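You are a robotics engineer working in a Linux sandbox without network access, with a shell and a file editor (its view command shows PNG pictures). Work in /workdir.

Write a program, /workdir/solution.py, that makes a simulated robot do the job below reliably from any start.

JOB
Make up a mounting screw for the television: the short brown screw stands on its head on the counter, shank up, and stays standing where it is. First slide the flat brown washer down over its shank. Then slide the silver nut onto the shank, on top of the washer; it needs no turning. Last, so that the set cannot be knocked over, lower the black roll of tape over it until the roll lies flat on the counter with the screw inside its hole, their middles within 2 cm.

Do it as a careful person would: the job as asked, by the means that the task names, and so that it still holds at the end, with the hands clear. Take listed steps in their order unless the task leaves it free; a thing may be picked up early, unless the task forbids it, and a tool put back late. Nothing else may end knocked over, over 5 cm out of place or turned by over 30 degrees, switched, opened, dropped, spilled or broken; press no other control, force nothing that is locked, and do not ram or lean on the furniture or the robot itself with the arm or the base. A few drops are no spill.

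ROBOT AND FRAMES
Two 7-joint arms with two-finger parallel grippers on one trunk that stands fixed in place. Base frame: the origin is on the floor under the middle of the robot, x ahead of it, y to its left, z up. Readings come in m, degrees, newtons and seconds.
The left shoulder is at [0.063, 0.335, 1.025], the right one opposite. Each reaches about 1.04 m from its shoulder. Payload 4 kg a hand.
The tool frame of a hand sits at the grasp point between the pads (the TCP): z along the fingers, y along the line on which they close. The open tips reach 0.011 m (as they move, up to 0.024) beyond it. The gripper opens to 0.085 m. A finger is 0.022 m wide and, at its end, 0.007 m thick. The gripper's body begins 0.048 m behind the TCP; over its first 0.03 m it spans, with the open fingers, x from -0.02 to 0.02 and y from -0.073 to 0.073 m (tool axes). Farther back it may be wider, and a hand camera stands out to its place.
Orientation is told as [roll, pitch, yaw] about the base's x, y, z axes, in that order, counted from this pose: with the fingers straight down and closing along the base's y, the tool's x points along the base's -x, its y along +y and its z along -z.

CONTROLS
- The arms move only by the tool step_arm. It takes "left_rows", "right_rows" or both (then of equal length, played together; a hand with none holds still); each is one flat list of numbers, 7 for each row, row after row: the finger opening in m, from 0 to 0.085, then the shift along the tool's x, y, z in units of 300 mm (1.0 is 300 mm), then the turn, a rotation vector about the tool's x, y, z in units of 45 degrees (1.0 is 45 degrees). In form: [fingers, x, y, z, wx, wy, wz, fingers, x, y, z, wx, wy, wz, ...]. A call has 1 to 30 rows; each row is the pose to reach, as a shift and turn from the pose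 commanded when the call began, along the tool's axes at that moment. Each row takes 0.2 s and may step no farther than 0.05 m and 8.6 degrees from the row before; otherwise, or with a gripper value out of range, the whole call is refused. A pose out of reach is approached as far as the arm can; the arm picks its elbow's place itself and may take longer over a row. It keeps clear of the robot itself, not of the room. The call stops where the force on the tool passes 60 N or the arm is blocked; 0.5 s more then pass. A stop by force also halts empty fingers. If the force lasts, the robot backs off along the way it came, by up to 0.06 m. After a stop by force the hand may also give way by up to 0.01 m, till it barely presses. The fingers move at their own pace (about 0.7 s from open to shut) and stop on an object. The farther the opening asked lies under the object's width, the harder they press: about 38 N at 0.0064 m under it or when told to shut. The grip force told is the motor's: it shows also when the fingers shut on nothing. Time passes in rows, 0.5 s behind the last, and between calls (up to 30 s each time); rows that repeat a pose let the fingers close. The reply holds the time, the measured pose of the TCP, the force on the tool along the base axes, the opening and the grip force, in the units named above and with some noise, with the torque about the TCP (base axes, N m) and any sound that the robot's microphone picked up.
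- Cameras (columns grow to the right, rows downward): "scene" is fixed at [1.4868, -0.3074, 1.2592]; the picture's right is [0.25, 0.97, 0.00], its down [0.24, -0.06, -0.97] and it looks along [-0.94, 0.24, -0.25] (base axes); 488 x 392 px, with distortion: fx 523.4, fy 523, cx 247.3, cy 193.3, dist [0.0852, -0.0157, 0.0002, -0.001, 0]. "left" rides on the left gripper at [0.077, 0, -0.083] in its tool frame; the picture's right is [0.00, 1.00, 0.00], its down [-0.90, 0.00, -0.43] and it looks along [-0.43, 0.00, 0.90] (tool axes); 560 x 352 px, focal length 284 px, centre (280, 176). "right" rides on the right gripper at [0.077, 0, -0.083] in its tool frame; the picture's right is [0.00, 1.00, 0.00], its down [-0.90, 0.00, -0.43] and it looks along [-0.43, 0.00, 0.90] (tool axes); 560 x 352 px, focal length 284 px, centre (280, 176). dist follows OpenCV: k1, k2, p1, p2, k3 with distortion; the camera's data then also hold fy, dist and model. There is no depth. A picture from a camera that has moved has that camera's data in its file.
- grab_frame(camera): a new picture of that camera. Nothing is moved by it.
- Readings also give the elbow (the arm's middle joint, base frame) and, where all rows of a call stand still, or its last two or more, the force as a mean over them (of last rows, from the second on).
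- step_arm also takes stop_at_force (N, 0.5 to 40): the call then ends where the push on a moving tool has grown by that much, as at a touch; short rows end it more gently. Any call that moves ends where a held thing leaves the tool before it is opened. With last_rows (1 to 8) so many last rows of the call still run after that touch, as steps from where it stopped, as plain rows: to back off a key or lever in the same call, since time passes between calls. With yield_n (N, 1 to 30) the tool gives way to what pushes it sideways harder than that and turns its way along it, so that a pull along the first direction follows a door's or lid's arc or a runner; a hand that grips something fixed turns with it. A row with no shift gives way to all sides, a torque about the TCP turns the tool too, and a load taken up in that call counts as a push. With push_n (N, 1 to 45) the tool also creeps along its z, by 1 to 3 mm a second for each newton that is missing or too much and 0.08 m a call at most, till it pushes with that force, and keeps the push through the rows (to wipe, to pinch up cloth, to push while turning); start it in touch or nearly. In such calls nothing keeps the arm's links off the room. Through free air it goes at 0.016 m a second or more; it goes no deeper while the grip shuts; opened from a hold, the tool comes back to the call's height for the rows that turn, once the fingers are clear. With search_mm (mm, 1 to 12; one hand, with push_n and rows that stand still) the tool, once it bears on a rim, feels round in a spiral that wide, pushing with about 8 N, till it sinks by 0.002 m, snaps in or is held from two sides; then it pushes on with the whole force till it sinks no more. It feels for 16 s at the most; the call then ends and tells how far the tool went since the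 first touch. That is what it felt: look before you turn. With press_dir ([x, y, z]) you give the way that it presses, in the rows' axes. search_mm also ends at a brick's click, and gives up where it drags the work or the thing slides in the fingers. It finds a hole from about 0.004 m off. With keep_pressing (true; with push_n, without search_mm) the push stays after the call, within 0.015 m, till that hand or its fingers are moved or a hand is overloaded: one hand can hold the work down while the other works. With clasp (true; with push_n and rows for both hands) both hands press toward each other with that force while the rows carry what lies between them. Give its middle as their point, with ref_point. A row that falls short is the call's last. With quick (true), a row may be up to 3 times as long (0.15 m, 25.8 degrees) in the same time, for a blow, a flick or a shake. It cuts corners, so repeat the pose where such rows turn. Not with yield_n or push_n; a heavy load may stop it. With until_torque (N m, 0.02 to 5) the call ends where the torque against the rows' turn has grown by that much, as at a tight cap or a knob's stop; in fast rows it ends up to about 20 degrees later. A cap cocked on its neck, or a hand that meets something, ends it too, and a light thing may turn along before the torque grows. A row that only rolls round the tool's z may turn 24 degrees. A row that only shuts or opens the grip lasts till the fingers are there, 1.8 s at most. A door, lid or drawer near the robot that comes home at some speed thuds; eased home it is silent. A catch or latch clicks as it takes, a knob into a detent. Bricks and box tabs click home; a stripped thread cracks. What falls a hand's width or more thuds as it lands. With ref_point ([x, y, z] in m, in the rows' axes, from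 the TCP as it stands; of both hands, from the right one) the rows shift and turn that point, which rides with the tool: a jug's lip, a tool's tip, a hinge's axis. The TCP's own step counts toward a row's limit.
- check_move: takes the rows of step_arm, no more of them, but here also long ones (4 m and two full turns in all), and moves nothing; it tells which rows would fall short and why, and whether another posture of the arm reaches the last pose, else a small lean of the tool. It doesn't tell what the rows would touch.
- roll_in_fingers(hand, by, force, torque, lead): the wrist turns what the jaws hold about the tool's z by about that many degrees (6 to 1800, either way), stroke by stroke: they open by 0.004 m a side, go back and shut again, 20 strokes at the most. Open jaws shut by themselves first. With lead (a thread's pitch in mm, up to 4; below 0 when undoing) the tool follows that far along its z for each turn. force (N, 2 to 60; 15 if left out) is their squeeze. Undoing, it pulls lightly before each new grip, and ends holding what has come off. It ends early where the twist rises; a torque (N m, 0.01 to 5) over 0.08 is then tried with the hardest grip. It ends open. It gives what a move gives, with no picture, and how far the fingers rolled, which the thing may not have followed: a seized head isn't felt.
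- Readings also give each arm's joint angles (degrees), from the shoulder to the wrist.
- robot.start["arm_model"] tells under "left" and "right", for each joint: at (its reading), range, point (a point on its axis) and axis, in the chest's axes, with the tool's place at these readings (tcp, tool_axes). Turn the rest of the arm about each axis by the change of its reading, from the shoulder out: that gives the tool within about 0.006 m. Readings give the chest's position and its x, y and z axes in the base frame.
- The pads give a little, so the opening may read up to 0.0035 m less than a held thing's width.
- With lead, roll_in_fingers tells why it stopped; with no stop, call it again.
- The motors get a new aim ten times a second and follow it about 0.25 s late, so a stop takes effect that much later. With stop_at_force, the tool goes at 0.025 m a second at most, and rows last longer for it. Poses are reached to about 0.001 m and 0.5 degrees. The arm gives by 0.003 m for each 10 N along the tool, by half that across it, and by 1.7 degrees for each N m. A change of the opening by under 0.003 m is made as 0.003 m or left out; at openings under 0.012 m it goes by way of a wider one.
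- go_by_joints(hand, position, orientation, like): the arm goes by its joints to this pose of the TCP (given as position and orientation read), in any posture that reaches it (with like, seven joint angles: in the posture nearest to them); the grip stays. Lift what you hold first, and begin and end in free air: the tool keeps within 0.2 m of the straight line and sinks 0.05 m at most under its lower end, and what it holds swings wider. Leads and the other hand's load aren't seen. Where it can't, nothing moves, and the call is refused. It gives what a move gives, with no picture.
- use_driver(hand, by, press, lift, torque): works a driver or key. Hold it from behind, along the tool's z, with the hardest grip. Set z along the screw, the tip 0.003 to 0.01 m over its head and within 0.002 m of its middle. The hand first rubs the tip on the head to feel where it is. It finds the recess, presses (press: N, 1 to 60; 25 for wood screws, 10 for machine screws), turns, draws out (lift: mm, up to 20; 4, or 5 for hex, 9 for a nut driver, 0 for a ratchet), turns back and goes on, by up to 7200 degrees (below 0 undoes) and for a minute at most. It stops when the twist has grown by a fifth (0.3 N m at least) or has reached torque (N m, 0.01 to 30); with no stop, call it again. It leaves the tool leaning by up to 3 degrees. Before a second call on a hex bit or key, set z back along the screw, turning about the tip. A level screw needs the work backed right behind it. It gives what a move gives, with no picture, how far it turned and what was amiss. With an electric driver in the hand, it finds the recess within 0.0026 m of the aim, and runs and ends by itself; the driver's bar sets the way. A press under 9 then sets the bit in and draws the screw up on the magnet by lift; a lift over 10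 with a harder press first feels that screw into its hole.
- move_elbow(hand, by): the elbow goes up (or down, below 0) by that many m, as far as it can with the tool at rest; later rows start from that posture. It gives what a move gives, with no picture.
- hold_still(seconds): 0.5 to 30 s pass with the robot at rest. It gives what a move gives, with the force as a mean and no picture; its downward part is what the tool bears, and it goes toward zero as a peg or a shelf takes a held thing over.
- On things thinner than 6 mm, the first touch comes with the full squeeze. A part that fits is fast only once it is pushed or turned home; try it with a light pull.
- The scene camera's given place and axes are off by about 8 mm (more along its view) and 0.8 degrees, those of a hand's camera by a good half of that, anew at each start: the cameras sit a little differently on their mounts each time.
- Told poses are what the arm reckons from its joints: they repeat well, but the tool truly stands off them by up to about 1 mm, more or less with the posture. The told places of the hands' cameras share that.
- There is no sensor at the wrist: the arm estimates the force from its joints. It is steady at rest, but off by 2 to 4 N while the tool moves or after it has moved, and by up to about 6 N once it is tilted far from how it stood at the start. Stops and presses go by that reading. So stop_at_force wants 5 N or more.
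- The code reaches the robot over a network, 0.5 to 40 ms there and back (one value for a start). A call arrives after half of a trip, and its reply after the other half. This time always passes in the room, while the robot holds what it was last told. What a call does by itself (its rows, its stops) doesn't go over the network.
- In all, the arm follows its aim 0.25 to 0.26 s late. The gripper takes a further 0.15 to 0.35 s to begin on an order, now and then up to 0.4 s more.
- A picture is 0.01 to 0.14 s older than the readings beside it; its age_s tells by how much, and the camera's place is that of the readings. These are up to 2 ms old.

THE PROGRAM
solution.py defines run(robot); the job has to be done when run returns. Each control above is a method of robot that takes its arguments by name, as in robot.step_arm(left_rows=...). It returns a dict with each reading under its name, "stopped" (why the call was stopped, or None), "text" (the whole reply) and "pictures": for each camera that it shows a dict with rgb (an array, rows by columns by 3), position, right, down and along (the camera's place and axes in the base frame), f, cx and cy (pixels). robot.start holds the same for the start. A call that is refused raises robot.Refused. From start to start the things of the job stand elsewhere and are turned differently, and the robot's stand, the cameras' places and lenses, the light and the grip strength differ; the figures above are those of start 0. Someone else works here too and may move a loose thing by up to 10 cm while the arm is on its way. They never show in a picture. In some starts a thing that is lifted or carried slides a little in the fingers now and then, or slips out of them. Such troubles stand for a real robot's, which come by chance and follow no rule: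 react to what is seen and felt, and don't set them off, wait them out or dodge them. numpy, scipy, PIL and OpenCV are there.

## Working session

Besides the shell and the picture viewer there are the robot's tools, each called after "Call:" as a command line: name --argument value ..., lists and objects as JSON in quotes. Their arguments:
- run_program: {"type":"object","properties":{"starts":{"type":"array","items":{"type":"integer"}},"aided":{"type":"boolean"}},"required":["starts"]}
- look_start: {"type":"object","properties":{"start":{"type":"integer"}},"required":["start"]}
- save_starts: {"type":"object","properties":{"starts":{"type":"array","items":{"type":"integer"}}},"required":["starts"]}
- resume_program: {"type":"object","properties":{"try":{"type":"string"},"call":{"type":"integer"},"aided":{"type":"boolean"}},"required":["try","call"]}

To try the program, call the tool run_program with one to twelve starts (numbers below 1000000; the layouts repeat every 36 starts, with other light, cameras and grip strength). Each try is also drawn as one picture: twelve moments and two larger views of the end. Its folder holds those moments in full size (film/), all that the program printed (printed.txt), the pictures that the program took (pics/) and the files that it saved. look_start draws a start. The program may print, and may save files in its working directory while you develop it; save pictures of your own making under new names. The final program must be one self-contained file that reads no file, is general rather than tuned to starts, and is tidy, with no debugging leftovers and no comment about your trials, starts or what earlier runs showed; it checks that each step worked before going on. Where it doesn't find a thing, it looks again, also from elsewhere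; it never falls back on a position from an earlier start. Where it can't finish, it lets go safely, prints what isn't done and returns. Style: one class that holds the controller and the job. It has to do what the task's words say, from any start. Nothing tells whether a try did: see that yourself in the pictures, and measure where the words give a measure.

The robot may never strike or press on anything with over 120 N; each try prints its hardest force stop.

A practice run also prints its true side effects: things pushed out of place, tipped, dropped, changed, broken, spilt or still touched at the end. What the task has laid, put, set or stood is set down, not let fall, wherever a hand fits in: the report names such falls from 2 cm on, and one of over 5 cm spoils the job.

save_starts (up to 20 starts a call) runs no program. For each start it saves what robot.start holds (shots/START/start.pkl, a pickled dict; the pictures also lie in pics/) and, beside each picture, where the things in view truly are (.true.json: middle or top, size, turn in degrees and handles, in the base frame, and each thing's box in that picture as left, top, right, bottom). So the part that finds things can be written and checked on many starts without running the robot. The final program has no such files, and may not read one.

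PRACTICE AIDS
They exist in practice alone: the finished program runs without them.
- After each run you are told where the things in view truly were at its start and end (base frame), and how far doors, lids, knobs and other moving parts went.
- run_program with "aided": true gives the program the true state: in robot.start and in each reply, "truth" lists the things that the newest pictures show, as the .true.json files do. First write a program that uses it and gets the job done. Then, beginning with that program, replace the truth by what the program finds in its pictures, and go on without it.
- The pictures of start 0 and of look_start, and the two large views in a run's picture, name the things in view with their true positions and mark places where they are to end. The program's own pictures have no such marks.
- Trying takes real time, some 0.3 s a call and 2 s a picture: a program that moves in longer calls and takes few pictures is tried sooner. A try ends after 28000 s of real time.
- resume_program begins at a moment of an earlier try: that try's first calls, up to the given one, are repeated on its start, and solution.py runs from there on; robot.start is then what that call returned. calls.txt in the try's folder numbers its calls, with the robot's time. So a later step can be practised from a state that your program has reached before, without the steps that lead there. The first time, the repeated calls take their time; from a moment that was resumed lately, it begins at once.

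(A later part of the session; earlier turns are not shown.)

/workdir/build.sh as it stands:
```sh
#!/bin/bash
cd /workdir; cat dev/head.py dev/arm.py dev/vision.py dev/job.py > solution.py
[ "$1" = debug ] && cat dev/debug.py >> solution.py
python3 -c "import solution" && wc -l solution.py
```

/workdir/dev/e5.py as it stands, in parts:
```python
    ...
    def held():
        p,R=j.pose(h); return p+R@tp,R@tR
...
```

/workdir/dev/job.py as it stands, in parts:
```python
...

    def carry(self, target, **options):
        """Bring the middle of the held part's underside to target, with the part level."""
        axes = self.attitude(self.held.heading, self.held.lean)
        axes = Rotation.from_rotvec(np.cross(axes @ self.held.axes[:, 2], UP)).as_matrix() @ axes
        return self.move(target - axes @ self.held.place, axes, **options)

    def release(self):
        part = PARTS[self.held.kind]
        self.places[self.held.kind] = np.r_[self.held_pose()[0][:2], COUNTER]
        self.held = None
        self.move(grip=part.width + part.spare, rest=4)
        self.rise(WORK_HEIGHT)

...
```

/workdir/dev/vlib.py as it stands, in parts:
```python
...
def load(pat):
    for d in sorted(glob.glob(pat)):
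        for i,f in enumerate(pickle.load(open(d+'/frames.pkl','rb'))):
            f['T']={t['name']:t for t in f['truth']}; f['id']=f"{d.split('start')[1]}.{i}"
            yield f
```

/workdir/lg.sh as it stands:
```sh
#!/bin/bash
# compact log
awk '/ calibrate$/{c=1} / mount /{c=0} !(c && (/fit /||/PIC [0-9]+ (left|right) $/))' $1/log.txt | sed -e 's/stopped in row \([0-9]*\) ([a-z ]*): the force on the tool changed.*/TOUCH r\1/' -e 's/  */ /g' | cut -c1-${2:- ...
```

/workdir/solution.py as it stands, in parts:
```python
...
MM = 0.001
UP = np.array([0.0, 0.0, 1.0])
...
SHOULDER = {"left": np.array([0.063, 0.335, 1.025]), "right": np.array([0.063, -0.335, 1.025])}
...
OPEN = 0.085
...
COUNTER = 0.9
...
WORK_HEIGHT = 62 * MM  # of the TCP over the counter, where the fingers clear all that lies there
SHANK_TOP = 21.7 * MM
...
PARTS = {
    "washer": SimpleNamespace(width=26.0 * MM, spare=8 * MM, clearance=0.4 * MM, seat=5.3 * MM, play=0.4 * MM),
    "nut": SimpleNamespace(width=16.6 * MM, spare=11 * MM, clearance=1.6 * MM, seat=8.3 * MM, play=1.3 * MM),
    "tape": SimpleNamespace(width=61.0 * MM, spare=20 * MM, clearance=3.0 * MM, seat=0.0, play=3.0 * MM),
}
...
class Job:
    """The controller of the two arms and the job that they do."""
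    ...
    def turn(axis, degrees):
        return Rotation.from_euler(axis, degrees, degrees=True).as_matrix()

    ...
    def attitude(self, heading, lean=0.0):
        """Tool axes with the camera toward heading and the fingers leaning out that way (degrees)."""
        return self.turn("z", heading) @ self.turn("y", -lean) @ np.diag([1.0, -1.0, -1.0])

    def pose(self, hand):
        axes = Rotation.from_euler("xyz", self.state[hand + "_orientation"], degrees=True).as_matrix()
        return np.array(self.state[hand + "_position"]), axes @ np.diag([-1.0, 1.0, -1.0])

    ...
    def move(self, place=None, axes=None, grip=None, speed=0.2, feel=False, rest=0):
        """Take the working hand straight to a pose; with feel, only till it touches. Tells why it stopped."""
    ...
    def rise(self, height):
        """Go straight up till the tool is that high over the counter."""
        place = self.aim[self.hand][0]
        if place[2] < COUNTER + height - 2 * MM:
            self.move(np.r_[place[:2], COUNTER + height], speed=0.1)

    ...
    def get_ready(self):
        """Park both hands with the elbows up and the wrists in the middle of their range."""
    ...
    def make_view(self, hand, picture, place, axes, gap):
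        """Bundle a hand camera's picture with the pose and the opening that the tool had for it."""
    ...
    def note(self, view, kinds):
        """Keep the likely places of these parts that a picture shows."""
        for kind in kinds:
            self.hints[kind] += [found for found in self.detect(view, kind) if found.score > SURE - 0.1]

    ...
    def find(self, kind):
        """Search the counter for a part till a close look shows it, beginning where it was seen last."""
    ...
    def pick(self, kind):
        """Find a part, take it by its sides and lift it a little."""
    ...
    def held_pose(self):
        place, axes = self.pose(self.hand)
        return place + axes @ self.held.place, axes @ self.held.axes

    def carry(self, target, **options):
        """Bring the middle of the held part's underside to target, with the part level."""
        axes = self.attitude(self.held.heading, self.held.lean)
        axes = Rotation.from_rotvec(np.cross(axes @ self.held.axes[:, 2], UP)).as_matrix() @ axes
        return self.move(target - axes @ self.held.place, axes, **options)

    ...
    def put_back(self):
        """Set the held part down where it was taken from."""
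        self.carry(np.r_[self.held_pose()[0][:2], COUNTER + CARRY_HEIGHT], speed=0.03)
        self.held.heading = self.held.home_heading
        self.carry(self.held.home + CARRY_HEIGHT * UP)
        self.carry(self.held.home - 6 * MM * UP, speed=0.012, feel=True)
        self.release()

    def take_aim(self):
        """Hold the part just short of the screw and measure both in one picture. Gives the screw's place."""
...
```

Call:
run_program --starts '[15,16]' --aided true

```text
start 15: the program ran to its end; ended at 249 s after 144 calls; force stops 0; side effects: washer is still touched; picture: runs/012_start15/film.png
truly, at the start (base frame, m): tube washer middle [0.607, 0.196, 0.901], turned -104.0 degrees; tube screw middle [0.535, 0.264, 0.911], turned -90.0 degrees; nut middle [0.529, -0.128, 0.904], turned -42.0 degrees; insulating tape middle [0.643, -0.105, 0.909], turned -157.0 degrees; counter front strip top [0.51, 0.075, 0.9], turned -90.0 degrees
truly, at the end (base frame, m): tube washer middle [0.536, 0.26, 0.929], turned -96.0 degrees; tube screw middle [0.54, 0.262, 0.911], turned -81.0 degrees; nut middle [0.529, -0.128, 0.904], turned -42.0 degrees; insulating tape middle [0.643, -0.105, 0.909], turned -157.0 degrees; counter front strip top [0.51, 0.075, 0.9], turned -90.0 degrees; cross-head screwdriver middle [0.876, 0.33, 0.913], turned 16.0 degrees; flat screwdriver middle [0.827, 0.437, 0.912], turned 32.0 degrees; enamel mug middle [0.47, -0.555, 0.94], turned 180.0 degrees; black rag middle [0.904, 0.153, 0.91], its own corners [[0.748, 0.168, 0.903], [0.897, 0.004, 0.903], [1.063, 0.16, 0.901], [0.903, 0.204, 0.908]], 60% lying open; water bottle middle [0.59, -0.555, 1.006], turned -90.0 degrees
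SEARCH [ 1.13 -0.23 22.7 ] [ 1.25 -0.93 19.3 ] 17.2 None | t: 95.0
t: 95.0
left_position: [0.5351, 0.2628, 0.9436]
left_orientation: [-0.2, 0.2, 172.5]
left_wrist_force: [0.9, -1.0, 6.4]
left_mean force: [0.73, -0.99, 5.77]
left_moment: [0.15, 0.03, -0.06]
left_width: 0.0265
left_grasp_force: 21.8
left_joint angles: [-4.8, 29.9, -19.9, 88.2, 11.1, 63.6, -10.1]
left_elbow: [0.266, 0.3531, 1.391]
right_position: [0.2698, -0.4199, 1.2204]
right_orientation: [0.0, 0.1, 157.9]
right_wrist_force: [0.7, -0.4, 1.3]
right_mean force: [0.43, -0.15, 1.2]
right_moment: [0.15, 0.1, 0.01]
right_width: 0.0853
right_grasp_force: 0.0
right_joint angles: [-28.7, -9.9, -3.8, 83.1, -0.6, 106.7, 2.6]
right_elbow: [-0.006, -0.2998, 1.4389]
left joints allow a turn about the tool's z of: [230.0, -230.0]
the left tool went since the first touch: [-0.0006, -0.0009, -0.0022]
chest position: [0.0, 0.0001, 1.0248]
chest axes: [[1.0, 0.0, 0.0001], [0.0, 1.0, 0.0], [-0.0001, 0.0, 1.0]]
ERR the screw is no longer where it was
ERR it is no longer where it was
SEARCH [ 0.78  1.59 22.6 ] [ 0.69  1.88 21.6 ] 17.1 None | t: 161.3
SEARCH [-1.33  0.44 21.86] [2.37 0.04 5.56] 7.6 stopped in row 3 (left hand): it sank and bears again, or is held from two sides; the commanded pose is now the measured one | t: 175.2
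SEARCH [ 0.72 -0.77 22.85] [ 1.05 -0.06 20.66] 17.3 None | t: 199.9
SEARCH [-0.19  1.68 21.25] [ 1.78  1.23 20.77] 17.1 None | t: 223.2
SEARCH [-1.42 -1.27 21.03] [-0.18 -1.15 20.66] 17.3 None | t: 246.9

start 16: the program ran to its end; ended at 186 s after 118 calls; force stops 0; side effects: none; picture: runs/012_start16/film.png
truly, at the start (base frame, m): tube washer middle [0.532, -0.092, 0.901], turned -64.0 degrees; tube screw middle [0.448, -0.218, 0.911], turned -90.0 degrees; nut middle [0.386, -0.222, 0.904], turned 6.0 degrees; insulating tape middle [0.844, -0.104, 0.909], turned 0.0 degrees; counter front strip top [0.51, 0.025, 0.9], turned -90.0 degrees; lid middle [0.59, -0.605, 1.11], turned -90.0 degrees; enamel mug middle [0.47, -0.605, 0.94], turned 180.0 degrees; water bottle middle [0.59, -0.605, 1.006], turned -90.0 degrees
truly, at the end (base frame, m): tube washer middle [0.451, -0.224, 0.92], turned -165.0 degrees; tube screw middle [0.45, -0.216, 0.911], turned -92.0 degrees; nut middle [0.386, -0.222, 0.904], turned 6.0 degrees; insulating tape middle [0.844, -0.104, 0.909], turned 0.0 degrees; counter front strip top [0.51, 0.025, 0.9], turned -90.0 degrees; enamel mug middle [0.47, -0.605, 0.94], turned 180.0 degrees; lid middle [0.59, -0.605, 1.11], turned -90.0 degrees; flat screwdriver middle [0.827, 0.387, 0.912], turned 32.0 degrees; water bottle middle [0.59, -0.605, 1.006], turned -90.0 degrees; kettle lid middle [0.478, -0.755, 1.037], turned 180.0 degrees; cross-head screwdriver middle [0.876, 0.28, 0.913], turned 16.0 degrees
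SEARCH [ 0.92  0.09 22.9 ] [ 2.11  1.46 21.9 ] 17.1 None | t: 99.2
t: 99.2
left_position: [0.2699, 0.4202, 1.2205]
left_orientation: [0.0, 0.0, -157.7]
left_wrist_force: [-0.5, 0.8, -0.5]
left_mean force: [-0.26, 1.1, -0.43]
left_moment: [-0.11, -0.19, 0.11]
left_width: 0.0852
left_grasp_force: 0.0
left_joint angles: [-30.4, -9.8, -5.0, 83.1, -0.9, 106.8, 2.9]
left_elbow: [-0.005, 0.298, 1.439]
right_position: [0.4502, -0.217, 0.9457]
right_orientation: [-0.8, -0.5, -164.2]
right_wrist_force: [-1.9, -1.9, 5.9]
right_mean force: [-0.05, -0.77, 4.67]
right_moment: [0.1, -0.13, 0.01]
right_width: 0.0264
right_grasp_force: 36.4
right_joint angles: [-2.5, 21.9, -24.3, 101.4, 9.3, 59.4, -9.3]
right_elbow: [0.214, -0.3429, 1.4162]
right joints allow a turn about the tool's z of: [240.0, -240.0]
the right tool went since the first touch: [0.0011, 0.0009, 0.0002]
chest position: [0.0001, -0.0, 1.0249]
chest axes: [[1.0, 0.0, 0.0001], [0.0, 1.0, 0.0], [-0.0001, 0.0, 1.0]]
SEARCH [-0.48  1.03 22.31] [-0.49  0.67 22.32] 17.1 None | t: 123.0
SEARCH [-0.19 -0.53 22.39] [ 0.57 -2.05 20.09] 6.0 stopped in row 3 (right hand): the held thing left the tool; the commanded pose is now the measured one | t: 135.6
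ERR it slipped out of the fingers
Traceback (most recent call last):
  File "solution.py", line 761, in run
    try: j.work()
         ~~~~~~^^
  File "solution.py", line 775, in _work
    if not self.held: self.pick('washer')
                      ~~~~~~~~~^^^^^^^^^^
  File "solution.py", line 735, in g
    try: r=f(*a,**k)
           ~^^^^^^^^
  File "solution.py", line 546, in pick
    found = self.find(kind)
  File "solution.py", line 735, in g
    try: r=f(*a,**k)
           ~^^^^^^^^
  File "solution.py", line 475, in find
    raise LookupError(f"the {kind} is nowhere to be seen")
LookupError: the washer is nowhere to be seen
```

```bash
cd /workdir && cat > dev/exp2.py <<'EOF'

def _work(self):
    for hand in SHOULDER:
        view = self.make_view(hand, self.robot.start["pictures"][hand], *self.pose(hand), OPEN)
        self.note(view, ["screw", *PARTS])
    self.get_ready()
    self.find("screw")
    PARTS['washer'].clearance=-0.5*MM
    rng=np.random.default_rng(1); data=[]; k=0
    try:
      while k<5:
        k+=1
        try:
            if not self.held: self.pick('washer')
            screw=self.take_aim(); h=self.hand
            rnd=dict(screw=screw,t=self.state['t'],held=dict(vars(self.held)),probes=[]); data.append(rnd)
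            for i in range(8):
                off=self.turn('z',rng.uniform(0,360))@[0.55*MM*np.sqrt(rng.uniform()),0,0]
                self.carry(screw+off+(SHANK_TOP+5*MM)*UP,speed=.05)
                self.carry(screw+off+(SHANK_TOP+1*MM)*UP,speed=.01)
                a=(self.held_pose()[0]-screw)*1000; fa=self.state[h+'_wrist_force'][2]
                self.carry(screw+off+(SHANK_TOP-1.3*MM)*UP,speed=.006,rest=1)
                b=(self.held_pose()[0]-screw)*1000; fb=self.state[h+'_wrist_force'][2]
                rnd['probes'].append(np.r_[off[:2]*1000,a,b,fa,fb])
                self.carry(screw+off+(SHANK_TOP+5*MM)*UP,speed=.02)
        except RuntimeError as e:
            print('ERR',e)
            if self.held: self.put_back()
            self.rise(WORK_HEIGHT)
      if self.held: self.take_aim()
    except LookupError as e: print(e)
    pickle.dump(data,open('probes.pkl','wb'))
Job.work=_work
EOF
./build.sh debug; cat dev/exp2.py >> solution.py
```

```text
763 solution.py
```

Call:
run_program --starts '[15,16,2,3,13,27]' --aided true

```text
start 15: the program ran to its end; ended at 238 s after 228 calls; force stops 0; side effects: washer is still touched; picture: runs/013_start15/film.png
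truly, at the start (base frame, m): tube washer middle [0.607, 0.196, 0.901], turned -104.0 degrees; tube screw middle [0.535, 0.264, 0.911], turned -90.0 degrees; nut middle [0.529, -0.128, 0.904], turned -42.0 degrees; insulating tape middle [0.643, -0.105, 0.909], turned -157.0 degrees; counter front strip top [0.51, 0.075, 0.9], turned -90.0 degrees
truly, at the end (base frame, m): tube washer middle [0.507, 0.267, 0.929], turned -99.0 degrees; tube screw middle [0.535, 0.263, 0.911], turned -90.0 degrees; nut middle [0.529, -0.128, 0.904], turned -42.0 degrees; insulating tape middle [0.643, -0.105, 0.909], turned -157.0 degrees; counter front strip top [0.51, 0.075, 0.9], turned -90.0 degrees; flat screwdriver middle [0.827, 0.437, 0.912], turned 32.0 degrees; cross-head screwdriver middle [0.876, 0.33, 0.913], turned 16.0 degrees; enamel mug middle [0.47, -0.555, 0.94], turned 180.0 degrees; black rag middle [0.904, 0.153, 0.91], its own corners [[0.748, 0.168, 0.903], [0.897, 0.004, 0.903], [1.063, 0.16, 0.901], [0.903, 0.204, 0.908]], 60% lying open; water bottle middle [0.59, -0.555, 1.006], turned -90.0 degrees

start 16: the program ran to its end; ended at 173 s after 135 calls; force stops 0; side effects: none; picture: runs/013_start16/film.png
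truly, at the start (base frame, m): tube washer middle [0.532, -0.092, 0.901], turned -64.0 degrees; tube screw middle [0.448, -0.218, 0.911], turned -90.0 degrees; nut middle [0.386, -0.222, 0.904], turned 6.0 degrees; insulating tape middle [0.844, -0.104, 0.909], turned 0.0 degrees; counter front strip top [0.51, 0.025, 0.9], turned -90.0 degrees; lid middle [0.59, -0.605, 1.11], turned -90.0 degrees; enamel mug middle [0.47, -0.605, 0.94], turned 180.0 degrees; water bottle middle [0.59, -0.605, 1.006], turned -90.0 degrees
truly, at the end (base frame, m): tube washer middle [0.437, -0.232, 0.906], turned -45.0 degrees; tube screw middle [0.448, -0.218, 0.911], turned -90.0 degrees; nut middle [0.386, -0.222, 0.904], turned 6.0 degrees; insulating tape middle [0.844, -0.104, 0.909], turned 0.0 degrees; counter front strip top [0.51, 0.025, 0.9], turned -90.0 degrees; enamel mug middle [0.47, -0.605, 0.94], turned 180.0 degrees; lid middle [0.59, -0.605, 1.11], turned -90.0 degrees; flat screwdriver middle [0.827, 0.387, 0.912], turned 32.0 degrees; water bottle middle [0.59, -0.605, 1.006], turned -90.0 degrees; kettle lid middle [0.478, -0.755, 1.037], turned 180.0 degrees; cross-head screwdriver middle [0.876, 0.28, 0.913], turned 16.0 degrees
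ERR it slipped out of the fingers
the washer is nowhere to be seen

start 2: the program ran to its end; ended at 228 s after 228 calls; force stops 0; side effects: washer is still touched; picture: runs/013_start2/film.png
truly, at the start (base frame, m): tube washer middle [0.411, 0.263, 0.901], turned 173.0 degrees; tube screw middle [0.481, 0.197, 0.911], turned -90.0 degrees; nut middle [0.444, -0.028, 0.904], turned -172.0 degrees; insulating tape middle [0.807, -0.236, 0.909], turned -132.0 degrees; counter front strip top [0.51, 0.025, 0.9], turned -90.0 degrees
truly, at the end (base frame, m): tube washer middle [0.455, 0.205, 0.928], turned 178.0 degrees; tube screw middle [0.483, 0.196, 0.911], turned -90.0 degrees; nut middle [0.444, -0.028, 0.904], turned -172.0 degrees; insulating tape middle [0.807, -0.236, 0.909], turned -132.0 degrees; counter front strip top [0.51, 0.025, 0.9], turned -90.0 degrees; flat screwdriver middle [0.827, 0.387, 0.912], turned 32.0 degrees; cross-head screwdriver middle [0.876, 0.28, 0.913], turned 16.0 degrees; lid middle [0.59, -0.605, 1.11], turned -90.0 degrees; enamel mug middle [0.47, -0.605, 0.94], turned 180.0 degrees; water bottle middle [0.59, -0.605, 1.006], turned -90.0 degrees; kettle lid middle [0.478, -0.755, 1.037], turned 180.0 degrees

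start 3: the program ran to its end; ended at 236 s after 228 calls; force stops 0; side effects: washer is still touched; picture: runs/013_start3/film.png
truly, at the start (base frame, m): tube washer middle [0.475, 0.081, 0.901], turned -25.0 degrees; tube screw middle [0.523, -0.134, 0.911], turned -90.0 degrees; nut middle [0.584, -0.184, 0.904], turned -19.0 degrees; insulating tape middle [0.744, -0.365, 0.909], turned -94.0 degrees; counter front strip top [0.51, -0.025, 0.9], turned -90.0 degrees; cross-head screwdriver middle [0.876, 0.23, 0.913], turned 16.0 degrees; flat screwdriver middle [0.827, 0.337, 0.912], turned 32.0 degrees; black rag middle [0.904, 0.053, 0.91], its own corners [[0.748, 0.068, 0.903], [0.897, -0.096, 0.903], [1.063, 0.06, 0.901], [0.903, 0.104, 0.908]], 60% lying open; lid middle [0.59, -0.655, 1.11], turned -90.0 degrees
truly, at the end (base frame, m): tube washer middle [0.497, -0.144, 0.929], turned -30.0 degrees; tube screw middle [0.524, -0.133, 0.911], turned -90.0 degrees; nut middle [0.584, -0.184, 0.904], turned -19.0 degrees; insulating tape middle [0.744, -0.365, 0.909], turned -94.0 degrees; counter front strip top [0.51, -0.025, 0.9], turned -90.0 degrees

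start 13: the program ran to its end; ended at 233 s after 228 calls; force stops 0; side effects: washer is still touched; picture: runs/013_start13/film.png
truly, at the start (base frame, m): tube washer middle [0.588, 0.073, 0.901], turned -72.0 degrees; tube screw middle [0.524, 0.238, 0.911], turned -90.0 degrees; nut middle [0.468, -0.357, 0.904], turned -79.0 degrees; insulating tape middle [0.723, -0.12, 0.909], turned -149.0 degrees; counter front strip top [0.51, 0.025, 0.9], turned -90.0 degrees
truly, at the end (base frame, m): tube washer middle [0.496, 0.243, 0.929], turned -57.0 degrees; tube screw middle [0.525, 0.237, 0.911], turned -90.0 degrees; nut middle [0.468, -0.357, 0.904], turned -79.0 degrees; insulating tape middle [0.723, -0.12, 0.909], turned -149.0 degrees; counter front strip top [0.51, 0.025, 0.9], turned -90.0 degrees; flat screwdriver middle [0.827, 0.387, 0.912], turned 32.0 degrees; cross-head screwdriver middle [0.876, 0.28, 0.913], turned 16.0 degrees; lid middle [0.59, -0.605, 1.11], turned -90.0 degrees; enamel mug middle [0.47, -0.605, 0.94], turned -180.0 degrees; black rag middle [0.904, 0.103, 0.91], its own corners [[0.748, 0.119, 0.903], [0.897, -0.045, 0.903], [1.063, 0.11, 0.901], [0.903, 0.154, 0.908]], 60% lying open; water bottle middle [0.59, -0.605, 1.006], turned -90.0 degrees; kettle lid middle [0.478, -0.755, 1.037], turned 180.0 degrees

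start 27: the program ran to its end; ended at 215 s after 183 calls; force stops 0; side effects: none; picture: runs/013_start27/film.png
truly, at the start (base frame, m): tube washer middle [0.555, 0.251, 0.901], turned -31.0 degrees; tube screw middle [0.572, 0.171, 0.911], turned -90.0 degrees; nut middle [0.467, -0.234, 0.904], turned -141.0 degrees; insulating tape middle [0.821, -0.191, 0.909], turned 78.0 degrees; counter front strip top [0.51, 0.025, 0.9], turned -90.0 degrees
truly, at the end (base frame, m): tube washer middle [0.533, 0.173, 0.919], turned -17.0 degrees; tube screw middle [0.533, 0.178, 0.911], turned -77.0 degrees; nut middle [0.467, -0.234, 0.904], turned -141.0 degrees; insulating tape middle [0.821, -0.191, 0.909], turned 78.0 degrees; counter front strip top [0.51, 0.025, 0.9], turned -90.0 degrees; enamel mug middle [0.47, -0.605, 0.94], turned 180.0 degrees; lid middle [0.59, -0.605, 1.11], turned -90.0 degrees; water bottle middle [0.59, -0.605, 1.006], turned -90.0 degrees; steel parts dish middle [0.75, -0.55, 0.921], turned -90.0 degrees; stove kettle middle [0.495, -0.755, 1.012], turned 180.0 degrees
ERR it slipped out of the fingers
ERR it slipped out of the fingers
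ERR the screw is no longer where it was
the washer is nowhere to be seen
```

```bash
cd /workdir && cat > pr.py <<'EOF'
import pickle,sys,glob,numpy as np
np.set_printoptions(suppress=True,precision=2,linewidth=200)
for d in sorted(glob.glob(sys.argv[1])):
    D=pickle.load(open(d+'/probes.pkl','rb')); print(d)
    for r in D:
        print('  screw',r['screw'][:2]*1000,'held',r['held']['place']*1000,'head',round(r['held']['heading']))
        print('   ',' | '.join(f"{p[2]:+.2f},{p[3]:+.2f}>{p[5]:+.2f},{p[6]:+.2f} z{p[7]:.1f} f{p[9]-p[8]:.0f}" for p in r['probes']))
EOF
python3 pr.py 'runs/013_*'; ./lg.sh runs/013_start27 | grep -v -e "^ *[0-9.]* move" -e hints | sed -n '8,70p'
```

```text
runs/013_start13
  screw [524.01 238.13] held [-0.17  0.01 23.9 ] head -12
    -0.55,+0.20>-0.25,+0.10 z20.1 f-0 | +0.45,+0.20>+0.69,+0.29 z21.8 f3 | -0.35,+0.20>-0.35,+0.20 z21.0 f-0 | -0.55,-0.40>+0.50,-0.57 z21.7 f4 | -0.55,+0.10>-0.45,-0.20 z19.9 f0 | -0.85,-0.00>-0.55,-0.00 z20.5 f0 | -0.85,-0.20>-0.05,+0.30 z21.7 f2 | +0.45,+0.70>+0.09,+0.09 z21.7 f4
  screw [524.38 237.96] held [-0.18  0.01 23.9 ] head -12
    +0.47,+0.47>+0.71,+0.36 z21.8 f4 | -0.03,+0.07>+0.27,-0.03 z21.8 f2 | +0.17,+0.07>+0.17,-0.13 z21.6 f3 | -0.73,-0.13>-0.23,-0.23 z20.0 f1 | +0.07,+0.17>+0.51,+0.56 z21.9 f3 | -0.83,+0.17>-0.08,-0.30 z21.9 f2 | +0.27,+0.67>+0.37,+0.57 z21.7 f3 | -0.63,-0.03>-0.19,-0.04 z21.8 f2
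  screw [524.94 237.85] held [-0.21  0.   23.9 ] head -12
    -0.31,-0.60>-0.17,-0.31 z21.8 f3 | -0.57,-0.61>-0.46,-0.67 z21.8 f3 | -0.01,+0.50>-0.01,-0.00 z21.8 f2 | -0.31,+0.10>-0.11,-0.20 z20.3 f1 | -0.61,-0.10>-0.71,-0.00 z20.8 f0 | -0.61,-0.30>-0.26,-0.47 z21.9 f3 | +0.29,-0.30>+0.53,-0.01 z21.7 f4 | -0.61,-0.10>-0.51,-0.10 z20.0 f-0
  screw [524.92 237.96] held [-0.21 -0.02 23.9 ] head -12
    +0.28,+0.15>+0.43,+0.35 z22.0 f3 | -0.52,-0.55>+0.03,-0.65 z21.9 f5 | +0.38,+0.85>+0.43,+0.75 z21.7 f2 | -0.27,+0.25>-0.22,-0.05 z19.8 f-0 | +0.83,-0.85>+0.73,-0.45 z21.7 f3 | -0.52,-0.35>+0.63,-0.45 z21.9 f3 | +0.43,+0.55>-0.13,+0.04 z21.7 f3 | -0.12,+0.25>+0.07,-1.16 z21.8 f4
  screw [525.07 237.76] held [-0.21 -0.03 23.9 ] head -12
    +0.22,+0.28>+0.26,+0.17 z21.7 f4 | +0.12,-0.22>+0.06,-0.03 z21.9 f3 | +0.82,-0.72>+0.46,-0.53 z21.8 f4 | +0.82,+0.28>+0.96,+0.37 z21.8 f4 | +0.02,-0.02>+0.27,+0.01 z22.0 f4 | +0.12,-0.32>+0.46,-0.23 z22.0 f3 | +0.02,-0.22>-0.03,-0.09 z21.8 f4 | -0.58,-0.42>-0.13,-0.39 z21.9 f3
runs/013_start15
  screw [534.01 263.73] held [-0.48 -0.   24.1 ] head -9
    -0.35,-0.02>+0.03,-0.03 z21.9 f3 | +0.55,+0.08>+0.69,-0.03 z21.9 f3 | -0.75,+0.58>+0.69,-0.03 z21.7 f3 | +0.45,-0.02>+0.55,+0.08 z20.0 f-0 | +0.25,-0.42>+0.29,-0.23 z21.7 f3 | -0.15,-0.22>+0.33,-0.03 z21.8 f3 | -0.15,-0.02>+0.13,+0.47 z21.9 f3 | -0.35,+0.48>-0.01,+0.27 z21.7 f3
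  screw [534.34 263.82] held [-0.46 -0.01 24.1 ] head -9
    +0.40,+0.49>+0.54,+0.38 z21.8 f2 | +0.30,+0.39>+0.44,+0.28 z21.9 f3 | -0.20,-0.71>+0.05,-0.68 z21.9 f2 | -0.56,+0.18>-0.11,-0.08 z21.7 f3 | +0.34,-0.42>+0.64,-0.22 z21.7 f4 | -0.50,-0.01>-0.01,-0.08 z21.8 f4 | +0.80,-0.07>+0.68,+0.28 z21.8 f3 | -0.16,+0.48>+0.09,+0.12 z21.7 f3
  screw [534.52 263.4 ] held [-0.46 -0.02 24.1 ] head -9
    -0.08,-0.48>+0.31,-0.35 z21.7 f4 | -0.18,-0.28>+0.16,-0.14 z21.7 f2 | +0.82,-0.18>+0.50,+0.11 z21.8 f3 | -0.14,-0.68>-0.04,-0.74 z21.6 f2 | -0.28,-0.68>-0.04,-0.44 z21.8 f3 | -0.24,-0.68>+0.02,-0.38 z19.8 f-0 | +0.36,-0.58>+0.76,-0.44 z22.0 f2 | -0.48,-0.48>-0.24,-0.44 z21.9 f2
  screw [534.5  263.32] held [-0.48 -0.04 24.1 ] head -9
    -0.34,+1.02>+0.86,+0.52 z21.8 f2 | -0.59,-0.07>-0.24,-0.84 z21.9 f3 | +0.31,+0.23>+0.56,+0.02 z21.7 f3 | +0.06,+0.12>+0.26,-0.08 z21.6 f3 | +0.46,-0.18>+0.86,-0.34 z21.8 f3 | +0.26,-0.18>+0.31,-0.07 z19.8 f-1 | -0.39,+0.03>+0.16,-0.08 z21.7 f2 | +0.06,-0.08>-0.24,-0.84 z21.8 f2
  screw [534.74 263.03] held [-0.5  -0.03 24.1 ] head -9
    +0.21,-1.00>+0.35,-0.27 z21.9 f3 | +0.16,-0.10>-0.15,+0.09 z21.7 f3 | +0.26,-0.70>+0.71,-0.66 z21.8 f3 | +0.36,+0.50>+0.41,+0.40 z21.6 f2 | +0.41,-0.10>+0.01,-0.86 z21.8 f2 | +0.16,-0.30>+0.41,-0.40 z21.5 f3 | +0.70,-0.40>-0.09,-0.40 z20.3 f-1 | -0.49,-0.30>-0.44,-0.50 z20.1 f1
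runs/013_start16
  screw [ 447.72 -218.21] held [ 0.04 -0.   23.9 ] head 17
    -0.32,+0.49>-0.07,+0.17 z21.9 f2 | +0.58,+0.59>+0.83,+0.67 z21.8 f3 | -0.02,+0.59>+0.23,+0.57 z21.7 f4 | +0.78,-0.41>+0.42,-0.49 z21.8 f3 | -0.02,-0.41>+0.28,+0.29 z21.8 f2 | +0.28,-0.81>-0.18,-0.19 z21.9 f3 | -0.42,-0.11>-0.22,+0.49 z19.8 f1 | +0.48,+0.49>+0.13,+0.37 z22.4 f4
runs/013_start2
  screw [481.05 197.31] held [-0.02  0.24 23.8 ] head -18
    -0.54,+0.43>-0.15,+0.25 z22.1 f4 | +0.46,-0.17>+0.50,-0.38 z22.2 f4 | -0.04,+0.13>+0.31,+0.06 z22.2 f3 | -0.74,+0.33>+0.35,-0.95 z22.2 f4 | -0.24,+0.63>+0.13,+0.41 z22.1 f4 | -0.94,-0.37>+0.71,-0.54 z22.1 f4 | -0.54,+0.53>-0.30,+0.32 z22.0 f3 | -0.84,+0.73>+0.33,+0.21 z22.2 f4
  screw [481.94 196.69] held [-0.02  0.26 23.8 ] head -18
    +0.16,-0.44>+0.60,-0.16 z22.0 f4 | +0.16,+0.26>+0.30,-0.16 z21.9 f4 | -0.14,-0.04>-0.23,+0.09 z20.0 f0 | -0.63,+0.19>+0.05,-0.13 z21.9 f4 | +0.21,+0.08>+0.61,-0.12 z22.0 f4 | -0.63,-0.21>-0.19,-0.32 z22.0 f4 | -0.03,-0.31>+0.07,-0.01 z19.7 f0 | -0.23,-0.01>-0.34,-0.14 z19.9 f1
  screw [481.76 196.89] held [-0.01  0.25 23.8 ] head -18
    -0.34,-0.40>-0.00,-0.41 z22.1 f4 | -1.14,-0.10>-0.26,-0.43 z22.1 f4 | -0.14,-0.10>+0.34,-0.33 z22.3 f4 | -0.15,+0.16>+0.44,-0.03 z22.1 f4 | -1.00,-1.01>-0.50,-0.81 z22.2 f3 | -0.24,-0.40>+0.04,-0.43 z22.1 f3 | -0.24,-0.30>+0.10,-0.51 z22.0 f3 | -1.04,+0.10>-0.10,-0.01 z22.2 f4
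  screw [483.05 196.32] held [-0.02  0.31 23.8 ] head -18
    +0.55,+0.40>+0.13,+0.38 z22.2 f3 | +0.19,-0.71>+0.49,-0.71 z22.0 f4 | -0.11,+0.49>-0.02,+0.25 z22.1 f3 | +0.14,+0.26>+0.28,+0.05 z22.1 f3 | +0.65,-0.80>+0.33,-0.62 z22.4 f3 | +0.74,+0.16>+0.63,+0.08 z22.2 f4 | -0.55,+0.00>-0.31,+0.09 z22.1 f3 | -0.15,+0.10>-0.35,+0.10 z19.9 f-0
  screw [482.93 196.31] held [-0.01  0.32 23.8 ] head -18
    +0.13,-0.15>+0.33,-0.45 z22.1 f3 | -0.22,+0.93>+0.27,+0.74 z22.0 f4 | +0.58,-0.77>+0.83,-0.65 z22.2 f4 | -0.31,+0.77>+0.56,+0.30 z22.2 f4 | +0.18,-0.37>+0.42,-0.59 z20.9 f0 | +0.08,-0.17>-0.23,-0.26 z22.2 f4 | -0.32,+0.13>+0.17,-0.16 z22.1 f3 | -0.31,+0.07>+0.47,-0.26 z21.9 f4
runs/013_start27
  screw [571.56 171.46] held [ 0.12  0.25 23.8 ] head -18
    -0.39,+0.27>-0.25,+0.36 z21.9 f2 | +0.21,+0.77>+0.41,+0.57 z21.7 f2 | -0.09,+0.17>+0.05,+0.06 z21.7 f3 | +0.01,+0.07>+0.35,-0.14 z21.9 f2 | -0.19,-0.33>-0.09,-0.53 z19.4 f-0 | +0.01,-0.33>+0.01,-0.43 z20.2 f-0 | -0.59,+0.57>-0.35,+0.66 z21.8 f3 | -0.29,+0.37>+0.05,+0.46 z22.0 f3
  screw [571.68 171.19] held [ 0.15  0.16 23.8 ] head -18
    
runs/013_start3
  screw [ 523.26 -133.46] held [-0.81 -0.06 24.4 ] head 24
    -1.42,-0.32>-0.82,-0.12 z20.4 f-0 | +0.28,+0.28>+0.92,+0.39 z21.7 f3 | -0.42,+0.08>+0.32,+0.49 z21.8 f3 | +0.08,-0.22>+0.12,-0.21 z21.5 f3 | +0.08,-0.62>+0.18,-0.42 z21.8 f2 | +0.08,-0.62>+0.22,-0.31 z21.5 f3 | -0.32,+0.48>-0.08,+0.79 z21.6 f3 | +0.18,+0.68>+0.52,+0.49 z21.6 f3
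  screw [ 523.78 -133.16] held [-0.83 -0.04 24.4 ] head 24
    +0.44,+0.27>+0.74,+0.47 z21.6 f3 | -0.36,-0.13>+0.04,+0.27 z21.7 f3 | +0.64,-0.63>+0.28,-0.61 z21.9 f3 | -0.36,+0.17>-0.06,+0.47 z21.6 f2 | +0.64,-0.53>+0.84,-0.23 z21.6 f3 | -0.16,-0.03>-0.26,+0.27 z21.7 f3 | +0.44,+0.57>+0.54,+0.67 z21.7 f2 | -0.06,+0.17>+0.24,+0.27 z21.7 f2
  screw [ 523.8  -132.86] held [-0.85 -0.04 24.4 ] head 24
    -0.57,-0.63>-0.37,-0.73 z21.5 f3 | -0.07,-0.53>-0.97,+0.47 z20.2 f-0 | +0.59,-0.24>+0.33,-0.23 z21.7 f2 | -0.31,+0.76>+0.23,+0.17 z21.7 f3 | -0.57,-0.43>-0.37,-0.53 z20.0 f-0 | -0.57,-0.43>+0.03,+0.17 z21.7 f3 | -0.21,+0.26>+0.13,-0.33 z21.8 f3 | -0.11,-0.04>-0.37,+0.07 z19.9 f-0
  screw [ 524.01 -132.85] held [-0.88 -0.02 24.4 ] head 24
    +0.70,+0.23>+0.22,+0.59 z21.6 f2 | -0.34,-0.39>+0.10,-0.27 z21.6 f2 | +0.46,+0.31>+0.50,+0.43 z21.6 f2 | -0.14,+0.21>-0.10,+0.33 z21.7 f2 | -0.04,-0.49>+0.30,-0.57 z21.7 f2 | +0.76,-0.29>+0.20,-0.97 z21.6 f2 | -0.44,-0.59>+0.46,-0.09 z21.7 f4 | -0.54,-0.49>-0.50,-0.27 z21.4 f2
  screw [ 523.89 -132.76] held [-0.88 -0.02 24.4 ] head 24
    -0.28,+0.03>-0.14,+0.14 z21.8 f3 | +0.22,+0.33>+0.38,+0.51 z21.5 f3 | +0.22,-0.57>+0.36,-0.26 z21.6 f3 | -0.18,+0.73>+0.48,+0.21 z21.6 f3 | -0.28,+0.03>+0.78,-0.19 z21.7 f3 | -0.28,-0.47>-0.28,+0.03 z20.2 f1 | -0.68,-0.27>-0.34,-0.06 z21.8 f2 | +0.22,-0.57>+0.26,-0.66 z21.7 f3
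 37.0 fit washer [550.06 182.38 872.25] 0.81
 37.0 pick washer
 37.0 find washer
 37.0 inspect washer [0.56 0.27 0.9 ]
 39.2 PIC 2 left 
 39.2 fit washer [549.92 256.05 903.29] 0.97
 39.2 calibrate
 62.0 mount [3.79 4.39 4.55] [ 0.22 -0.14 0.12] [571.98 171.26 900. ]
 62.0 inspect washer [0.55 0.26 0.9 ]
 65.3 PIC 11 left 
 65.3 fit washer [554.24 251.49 898.57] 1.0
 65.3 grasp left [-12.63 0. ] flats 41.4
 68.0 PIC 12 left 
 68.0 fit washer [553.98 251.67 898.61] 0.94
 75.0 PIC 13 left {'washer': ([0.555, 0.251, 0.902], 0)}
 75.0 fit washer [554.65 251.25 900. ] 1.0
 75.0 held [ 0.46 0.23 23.8 ] tilt [0. 0.] w 0.0256 33.3
 76.2 take_aim
 77.2 *** ERR it slipped out of the fingers
 77.9 pick washer
 77.9 find washer
 77.9 look_over [0.54 0.18 0.9 ]
 80.8 PIC 14 left {'washer': ([0.549, 0.209, 0.901], 0)}
 80.8 inspect washer [0.55 0.21 0.9 ]
 83.8 PIC 15 left 
 83.8 fit washer [547.6 209.77 898.5 ] 0.97
 83.8 grasp left [-14.07 0. ] flats 39.9
 86.5 PIC 16 left 
 86.5 fit washer [547.68 210.19 898.75] 0.97
 93.5 PIC 17 left {'washer': ([0.549, 0.209, 0.902], 0)}
 93.5 fit washer [548.38 209.6 900. ] 1.0
 93.5 held [ 0.11 0.27 23.8 ] tilt [0. 0.] w 0.0256 33.4
 94.7 take_aim
 96.8 PIC 18 left {'washer': ([0.545, 0.18, 0.929], 0)}
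 96.8 fit washer [544.45 179.83 927.6 ] 1.0
 96.8 held [ 0.12 0.25 23.8 ] tilt [-0.83 -0.17] w 0.0256 33.7
 96.8 fit screw [571.56 171.46 898.95] 1.0
 96.8 fit washer [570.83 174.6 899.97] 0.3
 127.8 take_aim
 129.6 PIC 19 left {'washer': ([0.544, 0.18, 0.929], 1)}
 129.6 fit washer [543.73 180.31 927.31] 1.0
 129.6 held [ 0.15 0.16 23.8 ] tilt [0.36 0.42] w 0.0256 33.5
 129.6 fit screw [571.68 171.19 899.46] 1.0
 129.6 fit washer [573.09 172.01 900.16] 0.24
 132.0 *** ERR it slipped out of the fingers
 132.7 pick washer
 132.7 find washer
 132.7 look_over [0.57 0.17 0.9 ]
 135.1 PIC 20 left {'washer': ([0.572, 0.172, 0.908], 0), 'screw': ([0.572, 0.172, 0.911], 0)}
 135.1 inspect washer [0.57 0.17 0.9 ]
 138.0 PIC 21 left 
 138.0 fit washer [569.33 173.76 902.2 ] 0.62
 138.0 grasp left [-45.75 0. ] flats 44.2
 140.9 PIC 22 left 
 140.9 fit washer [570.69 174.58 902.89] 0.67
 148.2 PIC 23 left 
 148.2 fit washer [567.51 171.85 900. ] 0.53
 148.2 held [-0.86 4.25 23.69] tilt [0. 0.] w 0.0256 29.7
 151.3 take_aim
 153.7 PIC 24 left {'washer': ([0.548, 0.182, 0.936], 0), 'screw': ([0.533, 0.178, 0.911], 0)}
 153.7 fit washer [542.39 184.51 928.01] 0.64
 153.7 held [-4.01 0.11 23.69] tilt [ 2.24 -1.07] w 0.0256 29.9
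 153.7 fit screw [577.92 176.74 900.03] 0.06
```

```bash
cd /workdir && python3 - <<'EOF'
s=open('dev/job.py').read()
old=s[s.index('    def carry(self'):s.index('    def release(self')]
new='''    def carry(self, target, tilt=0.0, **options):
        """Bring the middle of the held part's underside to target, with its far side tilted up by so many degrees."""
        axes = self.attitude(self.held.heading, self.held.lean)
        upright = -self.attitude(self.held.heading, tilt)[:, 2]
        axes = Rotation.align_vectors(upright, axes @ self.held.axes[:, 2])[0].as_matrix() @ axes
        return self.move(target - axes @ self.held.place, axes, **options)

'''
open('dev/job.py','w').write(s.replace(old,new))
EOF
cat > dev/exp3.py <<'EOF'

def _work(self):
    for hand in SHOULDER:
        view = self.make_view(hand, self.robot.start["pictures"][hand], *self.pose(hand), OPEN)
        self.note(view, ["screw", *PARTS])
    self.get_ready()
    self.find("screw")
    PARTS['washer'].clearance=-0.5*MM
    data=[]; k=0
    try:
      while k<12:
        k+=1
        try:
            if not self.held: self.pick('washer')
            screw=self.take_aim(); h=self.hand; H=self.turn('z',self.held.heading)
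            th=(12,18,25)[k%3]
            off=np.array([0,(0.5,0,-0.5,0)[k%4],0])
            rnd=dict(screw=screw,t=self.state['t'],held=dict(vars(self.held)),probes=[],th=th,off=off); data.append(rnd)
            for x,z,t,sp,feel in ((-1.3,4,th,.05,0),(-1.3,-1.0,th,.008,0),(1.0,-1.6,th,.003,0),(0.8,-2.2,th/3,.001,0),(0.4,-4,0,.004,1)):
                self.carry(screw+H@(off+[x,0,z])*MM+SHANK_TOP*UP,tilt=t,speed=sp,feel=bool(feel))
                rnd['probes'].append(np.r_[(self.held_pose()[0]-screw-SHANK_TOP*UP)@H*1000,self.state[h+'_wrist_force'][2]])
            self.carry(self.held_pose()[0]*[1,1,0]+(COUNTER+SHANK_TOP+5*MM)*UP,speed=.01)
        except RuntimeError as e:
            print('ERR',e); break
      if self.held: self.take_aim()
    except LookupError as e: print(e)
    pickle.dump(data,open('probes.pkl','wb'))
Job.work=_work
EOF
cat > pr3.py <<'EOF'
import pickle,sys,glob,numpy as np
np.set_printoptions(suppress=True,precision=1,linewidth=200)
from collections import Counter
C=Counter()
for d in sorted(glob.glob(sys.argv[1])):
    D=pickle.load(open(d+'/probes.pkl','rb')); print(d)
    for r,n in zip(D,D[1:]+[None]):
        if not r['probes']: continue
        ok=r['probes'][-1][2]<-2.8; C[r['th'],ok]+=1
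        if len(sys.argv)>2: print(' ','IN ' if ok else 'out',r['th'],r['off'][:2],' | '.join(f"{p[0]:+.1f},{p[1]:+.1f},{p[2]:+.1f} f{p[3]:.0f}" for p in r['probes']),'moved',(n['screw']-r['screw'])[:2]*1000 if n else '')
print(sorted((k[0],bool(k[1]),v) for k,v in C.items()))
EOF
./build.sh debug; cat dev/exp3.py >> solution.py
```

```text
764 solution.py
```

Call:
run_program --starts '[15,2,3,13]' --aided true

```text
start 15: the program ran to its end; ended at 217 s after 146 calls; force stops 0; side effects: washer is still touched; picture: runs/014_start15/film.png
truly, at the start (base frame, m): tube washer middle [0.607, 0.196, 0.901], turned -104.0 degrees; tube screw middle [0.535, 0.264, 0.911], turned -90.0 degrees; nut middle [0.529, -0.128, 0.904], turned -42.0 degrees; insulating tape middle [0.643, -0.105, 0.909], turned -157.0 degrees; counter front strip top [0.51, 0.075, 0.9], turned -90.0 degrees
truly, at the end (base frame, m): tube washer middle [0.511, 0.266, 0.929], turned -99.0 degrees; tube screw middle [0.54, 0.261, 0.911], turned -78.0 degrees; nut middle [0.529, -0.128, 0.904], turned -42.0 degrees; insulating tape middle [0.643, -0.105, 0.909], turned -157.0 degrees; counter front strip top [0.51, 0.075, 0.9], turned -90.0 degrees; flat screwdriver middle [0.827, 0.437, 0.912], turned 32.0 degrees; cross-head screwdriver middle [0.876, 0.33, 0.913], turned 16.0 degrees; enamel mug middle [0.47, -0.555, 0.94], turned 180.0 degrees; black rag middle [0.904, 0.153, 0.91], its own corners [[0.748, 0.168, 0.903], [0.897, 0.004, 0.903], [1.063, 0.16, 0.901], [0.903, 0.204, 0.908]], 60% lying open; water bottle middle [0.59, -0.555, 1.006], turned -90.0 degrees
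ERR it has shifted in the fingers
Traceback (most recent call last):
  File "solution.py", line 762, in run
    try: j.work()
         ~~~~~~^^
  File "solution.py", line 789, in _work
    if self.held: self.take_aim()
                  ~~~~~~~~~~~~~^^
  File "solution.py", line 736, in g
    try: r=f(*a,**k)
           ~^^^^^^^^
  File "solution.py", line 624, in take_aim
    raise RuntimeError("it has shifted in the fingers")
RuntimeError: it has shifted in the fingers

start 2: the program ran to its end; ended at 240 s after 161 calls; force stops 0; side effects: washer is still touched; picture: runs/014_start2/film.png
truly, at the start (base frame, m): tube washer middle [0.411, 0.263, 0.901], turned 173.0 degrees; tube screw middle [0.481, 0.197, 0.911], turned -90.0 degrees; nut middle [0.444, -0.028, 0.904], turned -172.0 degrees; insulating tape middle [0.807, -0.236, 0.909], turned -132.0 degrees; counter front strip top [0.51, 0.025, 0.9], turned -90.0 degrees
truly, at the end (base frame, m): tube washer middle [0.459, 0.204, 0.928], turned 178.0 degrees; tube screw middle [0.489, 0.195, 0.911], turned -94.0 degrees; nut middle [0.444, -0.028, 0.904], turned -172.0 degrees; insulating tape middle [0.807, -0.236, 0.909], turned -132.0 degrees; counter front strip top [0.51, 0.025, 0.9], turned -90.0 degrees; flat screwdriver middle [0.827, 0.387, 0.912], turned 32.0 degrees; cross-head screwdriver middle [0.876, 0.28, 0.913], turned 16.0 degrees; lid middle [0.59, -0.605, 1.11], turned -90.0 degrees; enamel mug middle [0.47, -0.605, 0.94], turned 180.0 degrees; water bottle middle [0.59, -0.605, 1.006], turned -90.0 degrees; kettle lid middle [0.478, -0.755, 1.037], turned 180.0 degrees

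start 3: the program ran to its end; ended at 91 s after 65 calls; force stops 0; side effects: washer is still touched; picture: runs/014_start3/film.png
truly, at the start (base frame, m): tube washer middle [0.475, 0.081, 0.901], turned -25.0 degrees; tube screw middle [0.523, -0.134, 0.911], turned -90.0 degrees; nut middle [0.584, -0.184, 0.904], turned -19.0 degrees; insulating tape middle [0.744, -0.365, 0.909], turned -94.0 degrees; counter front strip top [0.51, -0.025, 0.9], turned -90.0 degrees; cross-head screwdriver middle [0.876, 0.23, 0.913], turned 16.0 degrees; flat screwdriver middle [0.827, 0.337, 0.912], turned 32.0 degrees; black rag middle [0.904, 0.053, 0.91], its own corners [[0.748, 0.068, 0.903], [0.897, -0.096, 0.903], [1.063, 0.06, 0.901], [0.903, 0.104, 0.908]], 60% lying open; lid middle [0.59, -0.655, 1.11], turned -90.0 degrees
truly, at the end (base frame, m): tube washer middle [0.497, -0.146, 0.929], turned -30.0 degrees; tube screw middle [0.526, -0.133, 0.911], turned -92.0 degrees; nut middle [0.584, -0.184, 0.904], turned -19.0 degrees; insulating tape middle [0.744, -0.365, 0.909], turned -94.0 degrees; counter front strip top [0.51, -0.025, 0.9], turned -90.0 degrees
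ERR it has shifted in the fingers
Traceback (most recent call last):
  File "solution.py", line 762, in run
    try: j.work()
         ~~~~~~^^
  File "solution.py", line 789, in _work
    if self.held: self.take_aim()
                  ~~~~~~~~~~~~~^^
  File "solution.py", line 736, in g
    try: r=f(*a,**k)
           ~^^^^^^^^
  File "solution.py", line 624, in take_aim
    raise RuntimeError("it has shifted in the fingers")
RuntimeError: it has shifted in the fingers

start 13: the program ran to its end; ended at 135 s after 90 calls; force stops 0; side effects: none; picture: runs/014_start13/film.png
truly, at the start (base frame, m): tube washer middle [0.588, 0.073, 0.901], turned -72.0 degrees; tube screw middle [0.524, 0.238, 0.911], turned -90.0 degrees; nut middle [0.468, -0.357, 0.904], turned -79.0 degrees; insulating tape middle [0.723, -0.12, 0.909], turned -149.0 degrees; counter front strip top [0.51, 0.025, 0.9], turned -90.0 degrees
truly, at the end (base frame, m): tube washer middle [0.497, 0.239, 0.901], turned -67.0 degrees; tube screw middle [0.527, 0.237, 0.911], turned -91.0 degrees; nut middle [0.468, -0.357, 0.904], turned -79.0 degrees; insulating tape middle [0.723, -0.12, 0.909], turned -149.0 degrees; counter front strip top [0.51, 0.025, 0.9], turned -90.0 degrees; flat screwdriver middle [0.827, 0.387, 0.912], turned 32.0 degrees; cross-head screwdriver middle [0.876, 0.28, 0.913], turned 16.0 degrees; lid middle [0.59, -0.605, 1.11], turned -90.0 degrees; enamel mug middle [0.47, -0.605, 0.94], turned -180.0 degrees; black rag middle [0.904, 0.103, 0.91], its own corners [[0.748, 0.119, 0.903], [0.897, -0.045, 0.903], [1.063, 0.11, 0.901], [0.903, 0.154, 0.908]], 60% lying open; water bottle middle [0.59, -0.605, 1.006], turned -90.0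 degrees; kettle lid middle [0.478, -0.755, 1.037], turned 180.0 degrees
ERR it slipped out of the fingers
```

```bash
cd /workdir && python3 pr3.py 'runs/014_*' v
```

```text
runs/014_start13
  IN  18 [0 0] -1.4,-0.7,+4.3 f1 | -1.0,-0.5,-0.4 f4 | +0.5,-0.1,-2.4 f2 | +1.2,-1.0,-2.4 f1 | +0.4,-0.1,-4.2 f0 moved [ 0.8 -0.4]
  IN  25 [ 0.  -0.5] -1.2,-0.6,+4.1 f-0 | -0.8,-0.6,-0.6 f4 | +0.3,-1.0,-1.8 f2 | +1.5,-0.4,-2.4 f1 | +0.3,-0.8,-3.9 f-0 moved [ 0.6 -0.6]
  IN  12 [0 0] -0.9,-0.3,+4.4 f0 | -0.7,-0.3,-0.1 f3 | +0.7,+0.3,-0.5 f5 | +0.0,+0.1,-2.8 f-1 | +0.9,-0.3,-4.8 f2 moved [ 0.6 -0.2]
  IN  18 [0.  0.5] -1.7,+0.1,+3.9 f1 | -1.0,+0.3,-0.3 f2 | +0.8,+0.7,-1.7 f0 | +0.9,-0.0,-2.8 f2 | +0.7,+0.8,-4.2 f1 moved Traceback (most recent call last):
  File "/workdir/pr3.py", line 6, in <module>
    D=pickle.load(open(d+'/probes.pkl','rb')); print(d)
                  ~~~~^^^^^^^^^^^^^^^^^^^^^^
FileNotFoundError: [Errno 2] No such file or directory: 'runs/014_start15/probes.pkl'
```

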